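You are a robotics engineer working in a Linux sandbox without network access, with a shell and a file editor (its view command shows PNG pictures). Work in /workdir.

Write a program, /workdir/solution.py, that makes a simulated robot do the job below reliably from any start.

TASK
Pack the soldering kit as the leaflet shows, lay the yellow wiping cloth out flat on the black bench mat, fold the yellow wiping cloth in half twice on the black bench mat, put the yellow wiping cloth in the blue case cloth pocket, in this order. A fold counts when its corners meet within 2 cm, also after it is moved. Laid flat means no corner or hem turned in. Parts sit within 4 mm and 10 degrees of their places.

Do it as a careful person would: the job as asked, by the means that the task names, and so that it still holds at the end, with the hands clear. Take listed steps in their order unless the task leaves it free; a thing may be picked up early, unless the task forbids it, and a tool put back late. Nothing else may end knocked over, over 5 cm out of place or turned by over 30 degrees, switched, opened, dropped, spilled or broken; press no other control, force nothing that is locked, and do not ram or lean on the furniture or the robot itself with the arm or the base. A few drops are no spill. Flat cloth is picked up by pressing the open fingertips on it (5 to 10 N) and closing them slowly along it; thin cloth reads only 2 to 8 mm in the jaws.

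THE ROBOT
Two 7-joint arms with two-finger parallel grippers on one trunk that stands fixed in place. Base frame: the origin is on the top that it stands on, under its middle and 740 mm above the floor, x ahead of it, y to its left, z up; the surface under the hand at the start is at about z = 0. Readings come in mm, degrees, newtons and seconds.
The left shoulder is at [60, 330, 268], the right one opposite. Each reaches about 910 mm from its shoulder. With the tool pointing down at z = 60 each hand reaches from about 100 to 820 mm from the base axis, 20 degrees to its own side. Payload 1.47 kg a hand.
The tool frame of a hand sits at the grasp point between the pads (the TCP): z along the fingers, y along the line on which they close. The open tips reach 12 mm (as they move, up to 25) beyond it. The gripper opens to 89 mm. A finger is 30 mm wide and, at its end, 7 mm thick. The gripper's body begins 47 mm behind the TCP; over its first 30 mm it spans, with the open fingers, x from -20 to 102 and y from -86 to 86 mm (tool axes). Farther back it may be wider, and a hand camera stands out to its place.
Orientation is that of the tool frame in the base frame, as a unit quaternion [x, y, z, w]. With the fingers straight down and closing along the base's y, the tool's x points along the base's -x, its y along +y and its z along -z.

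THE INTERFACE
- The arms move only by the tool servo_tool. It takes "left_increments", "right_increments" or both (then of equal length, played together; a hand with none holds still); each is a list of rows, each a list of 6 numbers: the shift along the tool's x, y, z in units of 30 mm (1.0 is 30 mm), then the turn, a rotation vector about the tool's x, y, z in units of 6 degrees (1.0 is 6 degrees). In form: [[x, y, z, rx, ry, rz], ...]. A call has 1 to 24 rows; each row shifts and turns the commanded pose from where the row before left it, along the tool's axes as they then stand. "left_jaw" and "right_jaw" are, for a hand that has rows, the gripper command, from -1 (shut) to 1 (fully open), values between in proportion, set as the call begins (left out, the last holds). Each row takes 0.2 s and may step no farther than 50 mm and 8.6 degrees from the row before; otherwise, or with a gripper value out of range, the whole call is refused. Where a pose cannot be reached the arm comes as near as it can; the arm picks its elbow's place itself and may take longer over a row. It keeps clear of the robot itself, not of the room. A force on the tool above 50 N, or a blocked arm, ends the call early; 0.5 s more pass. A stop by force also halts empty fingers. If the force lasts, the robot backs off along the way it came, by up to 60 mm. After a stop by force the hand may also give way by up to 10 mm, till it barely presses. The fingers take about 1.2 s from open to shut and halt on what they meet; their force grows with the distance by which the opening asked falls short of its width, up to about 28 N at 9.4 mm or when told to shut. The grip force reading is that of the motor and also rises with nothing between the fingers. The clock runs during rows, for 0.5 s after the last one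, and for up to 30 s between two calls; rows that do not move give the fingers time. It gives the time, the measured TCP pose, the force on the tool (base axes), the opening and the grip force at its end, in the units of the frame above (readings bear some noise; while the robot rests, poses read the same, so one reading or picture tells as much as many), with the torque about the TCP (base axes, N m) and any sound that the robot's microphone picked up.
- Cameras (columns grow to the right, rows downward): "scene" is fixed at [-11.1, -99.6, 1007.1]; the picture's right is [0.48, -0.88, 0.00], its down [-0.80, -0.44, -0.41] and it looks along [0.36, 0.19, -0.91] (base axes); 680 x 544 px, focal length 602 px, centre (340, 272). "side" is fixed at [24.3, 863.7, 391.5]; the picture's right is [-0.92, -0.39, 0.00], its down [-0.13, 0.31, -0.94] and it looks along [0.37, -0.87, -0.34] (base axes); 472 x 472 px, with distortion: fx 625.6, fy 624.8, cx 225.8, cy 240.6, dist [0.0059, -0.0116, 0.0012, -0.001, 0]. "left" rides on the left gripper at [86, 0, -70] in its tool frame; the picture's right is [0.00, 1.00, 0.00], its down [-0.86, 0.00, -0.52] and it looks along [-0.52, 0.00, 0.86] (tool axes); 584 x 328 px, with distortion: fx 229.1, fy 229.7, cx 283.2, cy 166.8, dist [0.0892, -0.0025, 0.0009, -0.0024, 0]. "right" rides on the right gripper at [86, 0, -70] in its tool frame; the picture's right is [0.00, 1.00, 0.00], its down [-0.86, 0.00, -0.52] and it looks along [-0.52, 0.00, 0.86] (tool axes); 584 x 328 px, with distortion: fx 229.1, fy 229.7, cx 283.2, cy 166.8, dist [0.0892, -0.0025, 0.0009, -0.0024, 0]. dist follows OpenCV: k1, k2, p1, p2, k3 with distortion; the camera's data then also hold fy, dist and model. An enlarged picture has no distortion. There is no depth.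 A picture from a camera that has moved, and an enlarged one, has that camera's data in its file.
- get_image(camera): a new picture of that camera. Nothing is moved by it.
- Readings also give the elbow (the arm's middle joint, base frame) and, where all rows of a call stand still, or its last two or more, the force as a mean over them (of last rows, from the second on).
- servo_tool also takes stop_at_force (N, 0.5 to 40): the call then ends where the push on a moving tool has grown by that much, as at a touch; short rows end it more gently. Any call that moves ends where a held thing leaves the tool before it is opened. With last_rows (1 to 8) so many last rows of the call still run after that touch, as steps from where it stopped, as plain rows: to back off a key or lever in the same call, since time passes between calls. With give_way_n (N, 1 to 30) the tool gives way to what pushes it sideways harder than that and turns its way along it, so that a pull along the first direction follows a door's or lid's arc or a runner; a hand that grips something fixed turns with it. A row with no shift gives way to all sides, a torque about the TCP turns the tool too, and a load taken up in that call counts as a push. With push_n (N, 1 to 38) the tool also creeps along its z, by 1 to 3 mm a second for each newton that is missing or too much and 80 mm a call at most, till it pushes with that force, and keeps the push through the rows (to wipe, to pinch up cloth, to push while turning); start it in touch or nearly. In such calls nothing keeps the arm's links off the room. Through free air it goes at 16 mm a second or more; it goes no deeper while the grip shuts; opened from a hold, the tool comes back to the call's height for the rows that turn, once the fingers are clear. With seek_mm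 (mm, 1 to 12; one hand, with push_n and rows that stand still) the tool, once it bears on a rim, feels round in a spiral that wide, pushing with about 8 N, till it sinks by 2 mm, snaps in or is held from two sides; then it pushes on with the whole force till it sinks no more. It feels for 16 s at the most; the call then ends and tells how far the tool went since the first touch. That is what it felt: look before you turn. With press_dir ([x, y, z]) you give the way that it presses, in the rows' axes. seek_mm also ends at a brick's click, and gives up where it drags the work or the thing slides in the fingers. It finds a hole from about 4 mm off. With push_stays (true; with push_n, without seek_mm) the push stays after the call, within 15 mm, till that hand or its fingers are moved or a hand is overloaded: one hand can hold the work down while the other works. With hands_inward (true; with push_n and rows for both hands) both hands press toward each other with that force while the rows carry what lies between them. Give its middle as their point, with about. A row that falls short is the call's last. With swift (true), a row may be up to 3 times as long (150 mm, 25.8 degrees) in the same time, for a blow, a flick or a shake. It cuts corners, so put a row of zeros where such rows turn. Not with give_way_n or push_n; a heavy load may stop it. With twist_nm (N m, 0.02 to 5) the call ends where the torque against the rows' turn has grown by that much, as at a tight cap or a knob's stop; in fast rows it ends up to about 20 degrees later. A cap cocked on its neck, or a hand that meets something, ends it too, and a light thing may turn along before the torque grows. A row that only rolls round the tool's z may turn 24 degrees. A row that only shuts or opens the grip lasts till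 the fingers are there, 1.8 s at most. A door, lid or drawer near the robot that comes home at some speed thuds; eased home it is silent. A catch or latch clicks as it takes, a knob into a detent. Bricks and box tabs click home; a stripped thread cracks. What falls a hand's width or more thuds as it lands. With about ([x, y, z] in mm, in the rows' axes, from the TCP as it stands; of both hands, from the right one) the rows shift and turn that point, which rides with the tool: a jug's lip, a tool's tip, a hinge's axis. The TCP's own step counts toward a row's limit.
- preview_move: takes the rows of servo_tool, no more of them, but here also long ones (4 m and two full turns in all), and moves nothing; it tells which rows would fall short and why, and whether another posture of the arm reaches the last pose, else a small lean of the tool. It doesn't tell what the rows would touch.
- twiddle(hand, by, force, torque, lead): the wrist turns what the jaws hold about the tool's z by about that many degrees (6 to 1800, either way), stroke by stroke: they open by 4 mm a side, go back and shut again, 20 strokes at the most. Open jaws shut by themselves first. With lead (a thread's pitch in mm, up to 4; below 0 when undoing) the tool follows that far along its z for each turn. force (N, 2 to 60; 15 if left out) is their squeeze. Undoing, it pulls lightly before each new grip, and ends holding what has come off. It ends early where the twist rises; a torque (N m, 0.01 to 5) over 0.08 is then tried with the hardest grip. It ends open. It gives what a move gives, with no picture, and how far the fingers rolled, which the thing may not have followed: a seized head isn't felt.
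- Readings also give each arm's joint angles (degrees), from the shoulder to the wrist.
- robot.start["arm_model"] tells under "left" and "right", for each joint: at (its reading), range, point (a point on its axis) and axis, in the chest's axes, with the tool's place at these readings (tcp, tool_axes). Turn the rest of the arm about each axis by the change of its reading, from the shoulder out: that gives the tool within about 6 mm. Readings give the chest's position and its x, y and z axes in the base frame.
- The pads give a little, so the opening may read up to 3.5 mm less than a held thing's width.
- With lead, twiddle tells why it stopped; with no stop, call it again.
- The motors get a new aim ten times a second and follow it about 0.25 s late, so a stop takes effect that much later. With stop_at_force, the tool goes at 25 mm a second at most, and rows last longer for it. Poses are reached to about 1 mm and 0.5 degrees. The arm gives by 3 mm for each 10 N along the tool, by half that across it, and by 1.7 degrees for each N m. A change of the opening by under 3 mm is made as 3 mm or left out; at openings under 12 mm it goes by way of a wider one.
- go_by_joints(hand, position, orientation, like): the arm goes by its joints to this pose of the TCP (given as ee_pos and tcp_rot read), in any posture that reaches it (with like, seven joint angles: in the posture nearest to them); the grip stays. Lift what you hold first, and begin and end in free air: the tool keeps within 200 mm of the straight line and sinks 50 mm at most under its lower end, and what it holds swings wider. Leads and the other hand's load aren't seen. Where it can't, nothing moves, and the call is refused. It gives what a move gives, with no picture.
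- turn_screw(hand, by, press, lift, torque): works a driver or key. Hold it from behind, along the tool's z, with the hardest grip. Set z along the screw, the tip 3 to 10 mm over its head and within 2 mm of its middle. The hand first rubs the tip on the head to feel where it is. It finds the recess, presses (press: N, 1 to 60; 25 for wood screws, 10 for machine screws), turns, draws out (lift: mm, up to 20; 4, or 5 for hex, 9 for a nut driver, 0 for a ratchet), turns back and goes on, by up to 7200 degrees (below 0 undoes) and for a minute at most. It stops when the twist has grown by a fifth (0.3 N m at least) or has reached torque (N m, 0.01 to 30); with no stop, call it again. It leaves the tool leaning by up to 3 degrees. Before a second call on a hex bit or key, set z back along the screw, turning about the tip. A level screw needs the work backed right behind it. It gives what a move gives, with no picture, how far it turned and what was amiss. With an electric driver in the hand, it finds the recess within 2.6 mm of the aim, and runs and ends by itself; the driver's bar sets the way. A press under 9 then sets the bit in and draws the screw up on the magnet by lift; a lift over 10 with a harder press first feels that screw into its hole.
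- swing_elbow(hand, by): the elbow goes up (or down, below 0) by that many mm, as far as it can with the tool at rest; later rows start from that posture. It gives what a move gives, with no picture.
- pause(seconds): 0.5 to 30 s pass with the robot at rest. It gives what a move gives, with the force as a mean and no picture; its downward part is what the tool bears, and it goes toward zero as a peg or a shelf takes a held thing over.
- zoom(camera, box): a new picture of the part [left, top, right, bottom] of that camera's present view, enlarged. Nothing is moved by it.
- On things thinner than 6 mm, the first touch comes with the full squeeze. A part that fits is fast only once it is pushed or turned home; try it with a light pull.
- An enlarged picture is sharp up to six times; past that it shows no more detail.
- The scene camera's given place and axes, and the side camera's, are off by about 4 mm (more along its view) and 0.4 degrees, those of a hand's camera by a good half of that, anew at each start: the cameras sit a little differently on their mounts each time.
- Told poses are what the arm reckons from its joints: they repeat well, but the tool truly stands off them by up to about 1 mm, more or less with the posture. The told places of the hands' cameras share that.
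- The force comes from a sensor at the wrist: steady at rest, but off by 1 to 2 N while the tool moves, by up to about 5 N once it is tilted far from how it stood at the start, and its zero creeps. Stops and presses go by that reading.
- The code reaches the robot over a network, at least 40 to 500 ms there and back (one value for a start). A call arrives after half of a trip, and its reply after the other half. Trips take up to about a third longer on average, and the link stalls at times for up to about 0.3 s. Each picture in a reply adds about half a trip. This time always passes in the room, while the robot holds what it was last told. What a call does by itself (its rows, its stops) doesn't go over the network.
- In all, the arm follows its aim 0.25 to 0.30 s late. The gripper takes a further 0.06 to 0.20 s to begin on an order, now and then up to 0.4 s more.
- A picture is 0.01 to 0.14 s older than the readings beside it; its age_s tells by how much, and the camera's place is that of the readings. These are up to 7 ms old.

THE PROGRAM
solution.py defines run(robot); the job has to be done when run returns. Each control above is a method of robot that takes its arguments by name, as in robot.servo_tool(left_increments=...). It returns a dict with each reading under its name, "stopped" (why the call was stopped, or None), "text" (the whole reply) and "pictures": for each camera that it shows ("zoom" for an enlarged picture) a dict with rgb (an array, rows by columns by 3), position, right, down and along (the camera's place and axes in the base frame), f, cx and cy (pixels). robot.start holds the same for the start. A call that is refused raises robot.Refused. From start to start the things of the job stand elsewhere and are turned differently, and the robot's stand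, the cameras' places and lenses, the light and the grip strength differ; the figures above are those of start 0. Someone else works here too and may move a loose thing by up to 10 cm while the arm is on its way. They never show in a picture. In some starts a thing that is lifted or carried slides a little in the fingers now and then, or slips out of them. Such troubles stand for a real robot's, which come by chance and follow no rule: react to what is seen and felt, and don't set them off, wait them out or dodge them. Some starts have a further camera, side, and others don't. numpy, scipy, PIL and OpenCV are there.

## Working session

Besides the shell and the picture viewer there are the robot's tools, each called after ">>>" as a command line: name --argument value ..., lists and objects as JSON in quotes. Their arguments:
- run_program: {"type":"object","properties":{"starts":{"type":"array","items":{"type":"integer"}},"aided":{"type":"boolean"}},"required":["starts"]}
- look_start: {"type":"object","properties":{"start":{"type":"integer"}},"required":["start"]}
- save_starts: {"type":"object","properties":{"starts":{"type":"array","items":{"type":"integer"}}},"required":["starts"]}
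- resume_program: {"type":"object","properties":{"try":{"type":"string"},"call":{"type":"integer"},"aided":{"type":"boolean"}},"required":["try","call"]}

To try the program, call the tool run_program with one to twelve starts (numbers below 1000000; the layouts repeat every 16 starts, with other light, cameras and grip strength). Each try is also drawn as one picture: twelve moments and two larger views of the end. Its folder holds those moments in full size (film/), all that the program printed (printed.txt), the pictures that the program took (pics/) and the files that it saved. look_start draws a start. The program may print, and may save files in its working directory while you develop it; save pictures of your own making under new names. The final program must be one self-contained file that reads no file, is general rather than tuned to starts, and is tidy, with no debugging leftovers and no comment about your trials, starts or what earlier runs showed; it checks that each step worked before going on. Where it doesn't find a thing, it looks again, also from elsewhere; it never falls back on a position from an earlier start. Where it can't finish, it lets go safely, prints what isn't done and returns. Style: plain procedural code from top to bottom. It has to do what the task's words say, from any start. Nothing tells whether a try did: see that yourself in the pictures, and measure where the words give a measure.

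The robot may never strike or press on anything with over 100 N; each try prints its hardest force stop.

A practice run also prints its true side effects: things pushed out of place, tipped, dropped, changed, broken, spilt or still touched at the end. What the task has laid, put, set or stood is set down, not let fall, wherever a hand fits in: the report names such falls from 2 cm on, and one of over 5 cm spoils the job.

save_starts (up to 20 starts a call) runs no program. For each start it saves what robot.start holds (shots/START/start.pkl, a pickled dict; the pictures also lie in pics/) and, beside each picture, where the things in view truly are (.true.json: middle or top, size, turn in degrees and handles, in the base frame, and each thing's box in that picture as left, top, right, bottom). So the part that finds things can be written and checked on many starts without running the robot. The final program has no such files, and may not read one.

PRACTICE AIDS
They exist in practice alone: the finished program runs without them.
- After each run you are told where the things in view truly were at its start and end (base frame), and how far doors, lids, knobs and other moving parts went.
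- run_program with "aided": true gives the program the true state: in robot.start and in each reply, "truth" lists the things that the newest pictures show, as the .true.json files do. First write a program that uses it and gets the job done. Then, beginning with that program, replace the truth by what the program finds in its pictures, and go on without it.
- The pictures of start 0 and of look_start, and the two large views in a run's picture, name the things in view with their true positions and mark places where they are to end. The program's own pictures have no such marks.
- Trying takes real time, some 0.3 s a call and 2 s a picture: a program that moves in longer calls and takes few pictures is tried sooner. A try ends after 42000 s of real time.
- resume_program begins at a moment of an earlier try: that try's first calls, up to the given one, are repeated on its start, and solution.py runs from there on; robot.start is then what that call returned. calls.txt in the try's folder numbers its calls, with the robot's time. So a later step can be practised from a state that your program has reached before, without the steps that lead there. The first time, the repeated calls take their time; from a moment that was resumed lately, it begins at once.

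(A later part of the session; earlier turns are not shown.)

```bash
cd /workdir && for s in 0 16 32 48 64 80; do echo == $s; cat runs/014_start$s/log.txt | head -30; done; cat e5.py; wc -l src/*
```

```text
== 0
[ 113  16.9 #7] test (0, 16, 7, 45) F0 8.8 dt 2.1 open 0.0 0.0 22.4 False
[ 116  16.9 #8]  up {'centre': [311, -221, 6], 'top_z': 28.0, 'own_corners': [[175, -148, 3], [173, -333, 1], [448, -352, 1], [446, -119, 4]], 'lies_open': 0.65}
[ 147  22.4 #12]  released {'centre': [311, -221, 6], 'top_z': 28.0, 'own_corners': [[175, -148, 3], [173, -333, 1], [448, -352, 1], [446, -119, 4]], 'lies_open': 0.65}
[ 290  37.7 #18] test (0, 20, 7, 45) F0 7.4 dt 6.1 open 2.4 1.6 28.4 False
[ 295  37.7 #19]  up {'centre': [315, -226, 10], 'top_z': 43.0, 'own_corners': [[175, -148, 3], [190, -353, 1], [423, -363, 14], [446, -119, 4]], 'lies_open': 0.62}
[ 359  43.2 #23]  released {'centre': [316, -227, 6], 'top_z': 33.0, 'own_corners': [[175, -148, 3], [188, -352, 1], [454, -357, 1], [446, -119, 4]], 'lies_open': 0.66}
[ 470  54.0 #29] test (0, 24, 7, 45) F0 8.1 dt 2.5 open 1.9 1.9 27.3 False
[ 476  54.0 #30]  up {'centre': [323, -230, 11], 'top_z': 45.0, 'own_corners': [[175, -148, 3], [210, -365, 3], [426, -362, 43], [446, -119, 4]], 'lies_open': 0.63}
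[ 530  59.5 #34]  released {'centre': [324, -230, 6], 'top_z': 34.0, 'own_corners': [[175, -148, 3], [214, -365, 4], [437, -367, 1], [446, -119, 4]], 'lies_open': 0.65}
[ 612  69.9 #40] test (0, 28, 7, 45) F0 5.9 dt 2.3 open 1.6 1.6 27.8 False
[ 617  69.9 #41]  up {'centre': [321, -230, 8], 'top_z': 43.0, 'own_corners': [[175, -148, 3], [214, -365, 5], [407, -377, 22], [446, -119, 4]], 'lies_open': 0.63}
[ 681  75.5 #45]  released {'centre': [324, -229, 6], 'top_z': 33.0, 'own_corners': [[175, -148, 3], [213, -365, 5], [442, -369, 10], [446, -119, 4]], 'lies_open': 0.66}
[ 821  90.4 #51] test (0, 20, 10, 45) F0 9.7 dt 6.1 open 2.4 1.6 28.5 False
[ 825  90.4 #52]  up {'centre': [322, -230, 7], 'top_z': 41.0, 'own_corners': [[175, -148, 3], [213, -365, 5], [426, -374, 28], [446, -119, 4]], 'lies_open': 0.65}
[ 873  95.9 #56]  released {'centre': [324, -230, 6], 'top_z': 33.0, 'own_corners': [[175, -148, 3], [213, -365, 5], [455, -367, 4], [446, -119, 4]], 'lies_open': 0.66}
== 16
[ 175  20.9 #7] test (0, 20, 7, 17) F0 9.2 dt 6.2 open 0.7 0.4 0.1 True
[ 178  20.9 #8]  up {'centre': [310, -221, 6], 'top_z': 30.0, 'own_corners': [[175, -148, 3], [170, -331, 1], [443, -354, 1], [446, -119, 4]], 'lies_open': 0.64}
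[ 206  26.1 #12]  released {'centre': [310, -221, 6], 'top_z': 30.0, 'own_corners': [[175, -148, 3], [170, -331, 1], [443, -354, 1], [446, -119, 4]], 'lies_open': 0.64}
[ 382  41.1 #18] test (0, 24, 7, 19) F0 8.9 dt 6.2 open 2.0 2.0 9.8 False
[ 391  41.1 #19]  up {'centre': [313, -229, 8], 'top_z': 60.0, 'own_corners': [[175, -148, 3], [180, -351, 1], [425, -350, 51], [446, -119, 4]], 'lies_open': 0.65}
[ 455  47.1 #23]  released {'centre': [313, -228, 6], 'top_z': 28.0, 'own_corners': [[175, -148, 3], [180, -351, 1], [448, -357, 6], [446, -119, 4]], 'lies_open': 0.67}
[ 586  62.1 #29] test (0, 28, 7, 21) F0 5.9 dt 6.2 open 5.2 2.0 27.4 False
[ 593  62.1 #30]  up {'centre': [321, -231, 10], 'top_z': 58.0, 'own_corners': [[175, -148, 3], [204, -363, 1], [422, -350, 53], [446, -119, 4]], 'lies_open': 0.64}
[ 657  68.1 #34]  released {'centre': [321, -230, 6], 'top_z': 32.0, 'own_corners': [[175, -148, 3], [204, -364, 2], [453, -357, 10], [446, -119, 4]], 'lies_open': 0.66}
[ 804  83.3 #40] test (0, 34, 7, 24) F0 8.6 dt 6.2 open 3.6 3.2 3.0 False
[ 812  83.3 #41]  up {'centre': [329, -234, 13], 'top_z': 61.0, 'own_corners': [[175, -148, 3], [222, -365, 5], [462, -342, 43], [446, -119, 4]], 'lies_open': 0.64}
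[ 874  89.3 #45]  released {'centre': [330, -233, 7], 'top_z': 32.0, 'own_corners': [[175, -148, 3], [222, -365, 5], [471, -352, 21], [446, -119, 4]], 'lies_open': 0.66}
[ 994 104.5 #51] test (0, 24, 10, 19) F0 11.3 dt 6.3 open 2.0 1.6 9.7 False
[1000 104.5 #52]  up {'centre': [335, -233, 8], 'top_z': 48.0, 'own_corners': [[175, -148, 3], [223, -363, 1], [460, -355, 38], [446, -119, 3]], 'lies_open': 0.67}
[1059 110.4 #56]  released {'centre': [335, -233, 6], 'top_z': 31.0, 'own_corners': [[175, -148, 3], [223, -363, 1], [464, -364, 10], [446, -119, 3]], 'lies_open': 0.67}
== 32
[ 106  16.2 #7] test (0, 24, 7, 8) F0 5.9 dt 1.9 open 0.0 0.0 20.3 True
[ 109  16.2 #8]  up {'centre': [312, -222, 6], 'top_z': 29.0, 'own_corners': [[175, -148, 3], [174, -335, 1], [449, -354, 1], [446, -119, 4]], 'lies_open': 0.65}
[ 136  21.1 #12]  released {'centre': [312, -222, 6], 'top_z': 29.0, 'own_corners': [[175, -148, 3], [174, -335, 1], [449, -354, 1], [446, -119, 4]], 'lies_open': 0.65}
[ 219  31.7 #18] test (0, 30, 7, 11) F0 9.0 dt 2.1 open 2.0 2.0 28.0 False
[ 225  31.7 #19]  up {'centre': [324, -227, 9], 'top_z': 51.0, 'own_corners': [[175, -148, 3], [203, -355, 1], [470, -330, 12], [446, -119, 4]], 'lies_open': 0.64}
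[ 280  37.5 #23]  released {'centre': [323, -228, 6], 'top_z': 32.0, 'own_corners': [[175, -148, 3], [199, -356, 1], [470, -349, 1], [446, -119, 4]], 'lies_open': 0.67}
[ 389  47.5 #29] test (0, 36, 7, 14) F0 7.8 dt 2.1 open 2.3 2.3 28.1 False
[ 397  47.5 #30]  up {'centre': [333, -230, 10], 'top_z': 53.0, 'own_corners': [[175, -148, 3], [220, -364, 2], [475, -345, 37], [446, -119, 4]], 'lies_open': 0.66}
[ 466  53.0 #34]  released {'centre': [333, -231, 6], 'top_z': 30.0, 'own_corners': [[175, -148, 3], [220, -364, 2], [490, -345, 1], [446, -119, 4]], 'lies_open': 0.68}
[ 549  63.7 #40] test (0, 44, 7, 18) F0 8.0 dt 2.3 open 2.3 2.3 27.6 False
[ 554  63.7 #41]  up {'centre': [343, -232, 9], 'top_z': 53.0, 'own_corners': [[176, -148, 3], [237, -365, 4], [490, -344, 39], [446, -119, 3]], 'lies_open': 0.67}
[ 609  69.2 #45]  released {'centre': [343, -232, 6], 'top_z': 31.0, 'own_corners': [[176, -148, 3], [237, -365, 4], [508, -341, 1], [446, -119, 3]], 'lies_open': 0.69}
[ 681  79.3 #51] test (0, 30, 10, 11) F0 9.3 dt 2.2 open 0.0 0.0 23.0 True
[ 683  79.3 #52]  up {'centre': [349, -232, 5], 'top_z': 31.0, 'own_corners': [[176, -147, 3], [244, -365, 5], [518, -342, 1], [446, -119, 4]], 'lies_open': 0.71}
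[ 709  84.2 #56]  released {'centre': [349, -232, 5], 'top_z': 31.0, 'own_corners': [[176, -147, 3], [244, -365, 5], [518, -342, 1], [446, -119, 4]], 'lies_open': 0.71}
== 48
[ 186  19.9 #7] test (10, 32, 7, 24) F0 10.0 dt 6.0 open 4.3 2.0 27.2 False
[ 191  19.9 #8]  up {'centre': [317, -228, 10], 'top_z': 50.0, 'own_corners': [[175, -148, 3], [195, -361, 1], [422, -357, 27], [446, -119, 4]], 'lies_open': 0.65}
[ 247  24.7 #12]  released {'centre': [317, -228, 6], 'top_z': 28.0, 'own_corners': [[175, -148, 3], [194, -362, 1], [455, -353, 1], [446, -119, 4]], 'lies_open': 0.67}
[ 436  38.4 #18] test (20, 32, 7, 24) F0 8.9 dt 5.9 open 2.3 2.3 10.5 False
[ 441  38.4 #19]  up {'centre': [323, -230, 10], 'top_z': 51.0, 'own_corners': [[175, -148, 3], [206, -364, 2], [440, -356, 29], [446, -119, 4]], 'lies_open': 0.65}
[ 492  43.3 #23]  released {'centre': [323, -229, 6], 'top_z': 29.0, 'own_corners': [[175, -148, 3], [206, -365, 2], [473, -345, 1], [446, -119, 4]], 'lies_open': 0.67}
[ 571  53.5 #29] test (-10, 32, 7, 24) F0 8.8 dt 1.7 open 2.0 2.0 28.2 False
[ 575  53.5 #30]  up {'centre': [335, -230, 9], 'top_z': 46.0, 'own_corners': [[175, -148, 3], [233, -365, 10], [456, -347, 30], [446, -119, 4]], 'lies_open': 0.64}
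[ 624  58.3 #34]  released {'centre': [337, -229, 7], 'top_z': 34.0, 'own_corners': [[175, -148, 3], [234, -365, 11], [488, -341, 7], [446, -119, 4]], 'lies_open': 0.66}
[ 702  68.5 #40] test (-20, 32, 7, 24) F0 8.4 dt 2.4 open 3.9 1.6 27.9 False
[ 706  68.5 #41]  up {'centre': [348, -232, 8], 'top_z': 49.0, 'own_corners': [[176, -148, 3], [263, -369, 19], [478, -342, 40], [446, -119, 3]], 'lies_open': 0.65}
[ 761  73.3 #45]  released {'centre': [349, -232, 6], 'top_z': 31.0, 'own_corners': [[176, -148, 3], [263, -369, 19], [507, -336, 17], [446, -119, 3]], 'lies_open': 0.67}
[ 892  87.8 #51] test (5, 32, 7, 24) F0 7.0 dt 6.0 open 3.5 3.5 4.6 False
[ 896  87.8 #52]  up {'centre': [359, -235, 10], 'top_z': 59.0, 'own_corners': [[176, -152, 11], [277, -369, 20], [483, -338, 46], [446, -119, 3]], 'lies_open': 0.66}
[ 943  92.7 #56]  released {'centre': [355, -234, 6], 'top_z': 32.0, 'own_corners': [[176, -150, 3], [271, -369, 22], [518, -332, 2], [446, -119, 3]], 'lies_open': 0.68}
== 64
[ 108  15.8 #7] test (0, 30, 7, 0) F0 9.3 dt 1.8 open 0.0 0.0 15.1 False
[ 111  15.8 #8]  up {'centre': [315, -224, 5], 'top_z': 29.0, 'own_corners': [[175, -148, 3], [181, -342, 1], [456, -353, 1], [446, -119, 4]], 'lies_open': 0.66}
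[ 141  20.7 #12]  released {'centre': [315, -224, 5], 'top_z': 29.0, 'own_corners': [[175, -148, 3], [181, -342, 1], [456, -353, 1], [446, -119, 4]], 'lies_open': 0.66}
[ 211  29.2 #18] test (0, 36, 7, 3) F0 7.4 dt 1.9 open 0.0 0.0 16.3 True
[ 213  29.2 #19]  up {'centre': [324, -228, 5], 'top_z': 30.0, 'own_corners': [[175, -148, 3], [200, -357, 1], [472, -352, 1], [446, -119, 4]], 'lies_open': 0.68}
[ 238  33.5 #23]  released {'centre': [324, -228, 5], 'top_z': 30.0, 'own_corners': [[175, -148, 3], [200, -357, 1], [472, -352, 1], [446, -119, 4]], 'lies_open': 0.68}
[ 353  42.9 #29] test (0, 44, 7, 5) F0 9.0 dt 1.9 open 2.0 2.0 19.5 False
[ 357  42.9 #30]  up {'centre': [342, -231, 9], 'top_z': 43.0, 'own_corners': [[176, -147, 3], [233, -365, 4], [503, -327, 9], [446, -119, 3]], 'lies_open': 0.67}
[ 432  47.8 #34]  released {'centre': [340, -232, 6], 'top_z': 32.0, 'own_corners': [[176, -147, 3], [232, -365, 3], [488, -358, 1], [446, -119, 3]], 'lies_open': 0.69}
[ 510  57.1 #40] test (0, 44, 7, 12) F0 9.1 dt 2.0 open 2.7 2.4 20.1 False
[ 515  57.1 #41]  up {'centre': [351, -234, 10], 'top_z': 51.0, 'own_corners': [[176, -149, 10], [248, -365, 5], [493, -356, 38], [446, -119, 3]], 'lies_open': 0.66}
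[ 570  62.1 #45]  released {'centre': [355, -233, 6], 'top_z': 28.0, 'own_corners': [[177, -151, 12], [253, -365, 6], [525, -342, 1], [446, -119, 3]], 'lies_open': 0.68}
[ 640  71.7 #51] test (0, 56, 7, 5) F0 7.2 dt 2.2 open 0.0 0.0 15.5 True
[ 642  71.7 #52]  up {'centre': [373, -239, 6], 'top_z': 30.0, 'own_corners': [[187, -166, 3], [277, -366, 15], [547, -351, 1], [446, -119, 3]], 'lies_open': 0.7}
[ 680  76.5 #56]  released {'centre': [379, -240, 6], 'top_z': 28.0, 'own_corners': [[191, -168, 3], [283, -368, 18], [558, -353, 1], [446, -119, 3]], 'lies_open': 0.71}
== 80
[ 195  20.3 #7] test (0, 30, 5, 23) F0 7.7 dt 6.1 open 2.3 2.3 9.7 False
[ 200  20.3 #8]  up {'centre': [317, -227, 11], 'top_z': 60.0, 'own_corners': [[175, -148, 3], [194, -349, 1], [435, -348, 53], [446, -120, 4]], 'lies_open': 0.62}
[ 256  25.5 #12]  released {'centre': [316, -229, 7], 'top_z': 34.0, 'own_corners': [[175, -148, 3], [191, -350, 1], [454, -358, 4], [446, -120, 4]], 'lies_open': 0.65}
[ 445  40.2 #18] test (0, 30, 10, 23) F0 11.6 dt 6.0 open 2.3 2.3 10.0 False
[ 450  40.2 #19]  up {'centre': [324, -231, 9], 'top_z': 48.0, 'own_corners': [[175, -148, 3], [204, -360, 1], [451, -352, 33], [446, -120, 4]], 'lies_open': 0.65}
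[ 501  45.4 #23]  released {'centre': [324, -231, 6], 'top_z': 31.0, 'own_corners': [[175, -148, 3], [204, -360, 1], [468, -353, 7], [446, -120, 4]], 'lies_open': 0.67}
[ 620  59.0 #29] test (0, 30, 7, 15) F0 9.5 dt 6.1 open 3.7 2.3 27.9 False
[ 624  59.0 #30]  up {'centre': [330, -232, 9], 'top_z': 50.0, 'own_corners': [[175, -148, 3], [214, -362, 2], [466, -353, 33], [446, -120, 4]], 'lies_open': 0.66}
[ 672  64.2 #34]  released {'centre': [330, -232, 6], 'top_z': 31.0, 'own_corners': [[175, -148, 3], [214, -362, 2], [485, -351, 1], [446, -120, 4]], 'lies_open': 0.68}
[ 741  73.6 #40] test (0, 36, 7, 21) F0 9.4 dt 2.1 open 2.3 2.3 27.9 False
[ 746  73.6 #41]  up {'centre': [338, -233, 9], 'top_z': 50.0, 'own_corners': [[176, -148, 3], [227, -364, 3], [477, -352, 34], [446, -120, 3]], 'lies_open': 0.67}
[ 799  78.8 #45]  released {'centre': [338, -233, 6], 'top_z': 31.0, 'own_corners': [[176, -148, 3], [227, -364, 3], [498, -349, 1], [446, -120, 3]], 'lies_open': 0.69}
[ 868  88.4 #51] test (0, 30, 7, 23) F0 8.6 dt 2.0 open 2.3 2.3 27.7 False
[ 872  88.4 #52]  up {'centre': [345, -234, 9], 'top_z': 50.0, 'own_corners': [[176, -148, 3], [240, -365, 4], [489, -349, 33], [446, -120, 3]], 'lies_open': 0.68}
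[ 913  93.6 #56]  released {'centre': [345, -234, 6], 'top_z': 32.0, 'own_corners': [[176, -148, 3], [240, -365, 4], [511, -345, 1], [446, -120, 3]], 'lies_open': 0.7}
def run(robot):
    job = begin(Spy(robot)); robot = job['robot']
    v = (start_number() // 16) % 6
    tests = [[(0, 16, 7, 45), (0, 20, 7, 45), (0, 24, 7, 45), (0, 28, 7, 45), (0, 20, 10, 45)],
             [(0, 20, 7, 17), (0, 24, 7, 19), (0, 28, 7, 21), (0, 34, 7, 24), (0, 24, 10, 19)],
             [(0, 24, 7, 8), (0, 30, 7, 11), (0, 36, 7, 14), (0, 44, 7, 18), (0, 30, 10, 11)],
             [(10, 32, 7, 24), (20, 32, 7, 24), (-10, 32, 7, 24), (-20, 32, 7, 24), (5, 32, 7, 24)],
             [(0, 30, 7, 0), (0, 36, 7, 3), (0, 44, 7, 5), (0, 44, 7, 12), (0, 56, 7, 5)],
             [(0, 30, 5, 23), (0, 30, 10, 23), (0, 30, 7, 15), (0, 36, 7, 21), (0, 30, 7, 23)]][v]
    h = 'right'
    move(job, {'left': parking('left')}, 220)
    c = np.array([t for t in robot.start['truth'] if t['name'] == 'yellow wiping cloth'][0]['own_corners'])
    for tilt, W, F, d in tests:
        set_jaws(job, {h: W})
        tip = tip_reach(W); s, co = np.sin(np.radians(tilt)), np.cos(np.radians(tilt))
        low = A(c[2][0] + 1 - d, c[2][1] + 45 - tip * s, tip * co + 15 * abs(s) + 5, -90, tilt, 0)
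        goto(job, {h: low + 30 * UP}); goto(job, {h: low})
        job['reading'] = robot.servo_tool(right_increments=[[0.] * 6] * 4, push_n=F)
        f0, t0 = job['reading']['right_force'][2], job['reading']['time']
        job['reading'] = robot.servo_tool(right_increments=[[0.] * 6] * 2, push_n=F, right_jaw=-1.)
        o1, t1 = opening(job, h), job['reading']['time']
        s1 = move(job, {h: low + 35 * UP}, 60)
        log('test', (tilt, W, F, d), 'F0', f0, 'dt', t1 - t0, 'open', o1, opening(job, h), job['reading']['right_grasp_force'], bool(s1))
        truth_cloth(job, h, ' up')
        move(job, {h: low}, 60)
        set_jaws(job, {h: 36})
        goto(job, {h: low + 40 * UP})
        c = truth_cloth(job, h, ' released')
  129 src/a_head.py
  229 src/b_vision.py
  132 src/c_find.py
  236 src/d_motion.py
  123 src/e_look.py
  295 src/f_pack.py
   25 src/y_run.py
   31 src/z_dev.py
 1200 total
```

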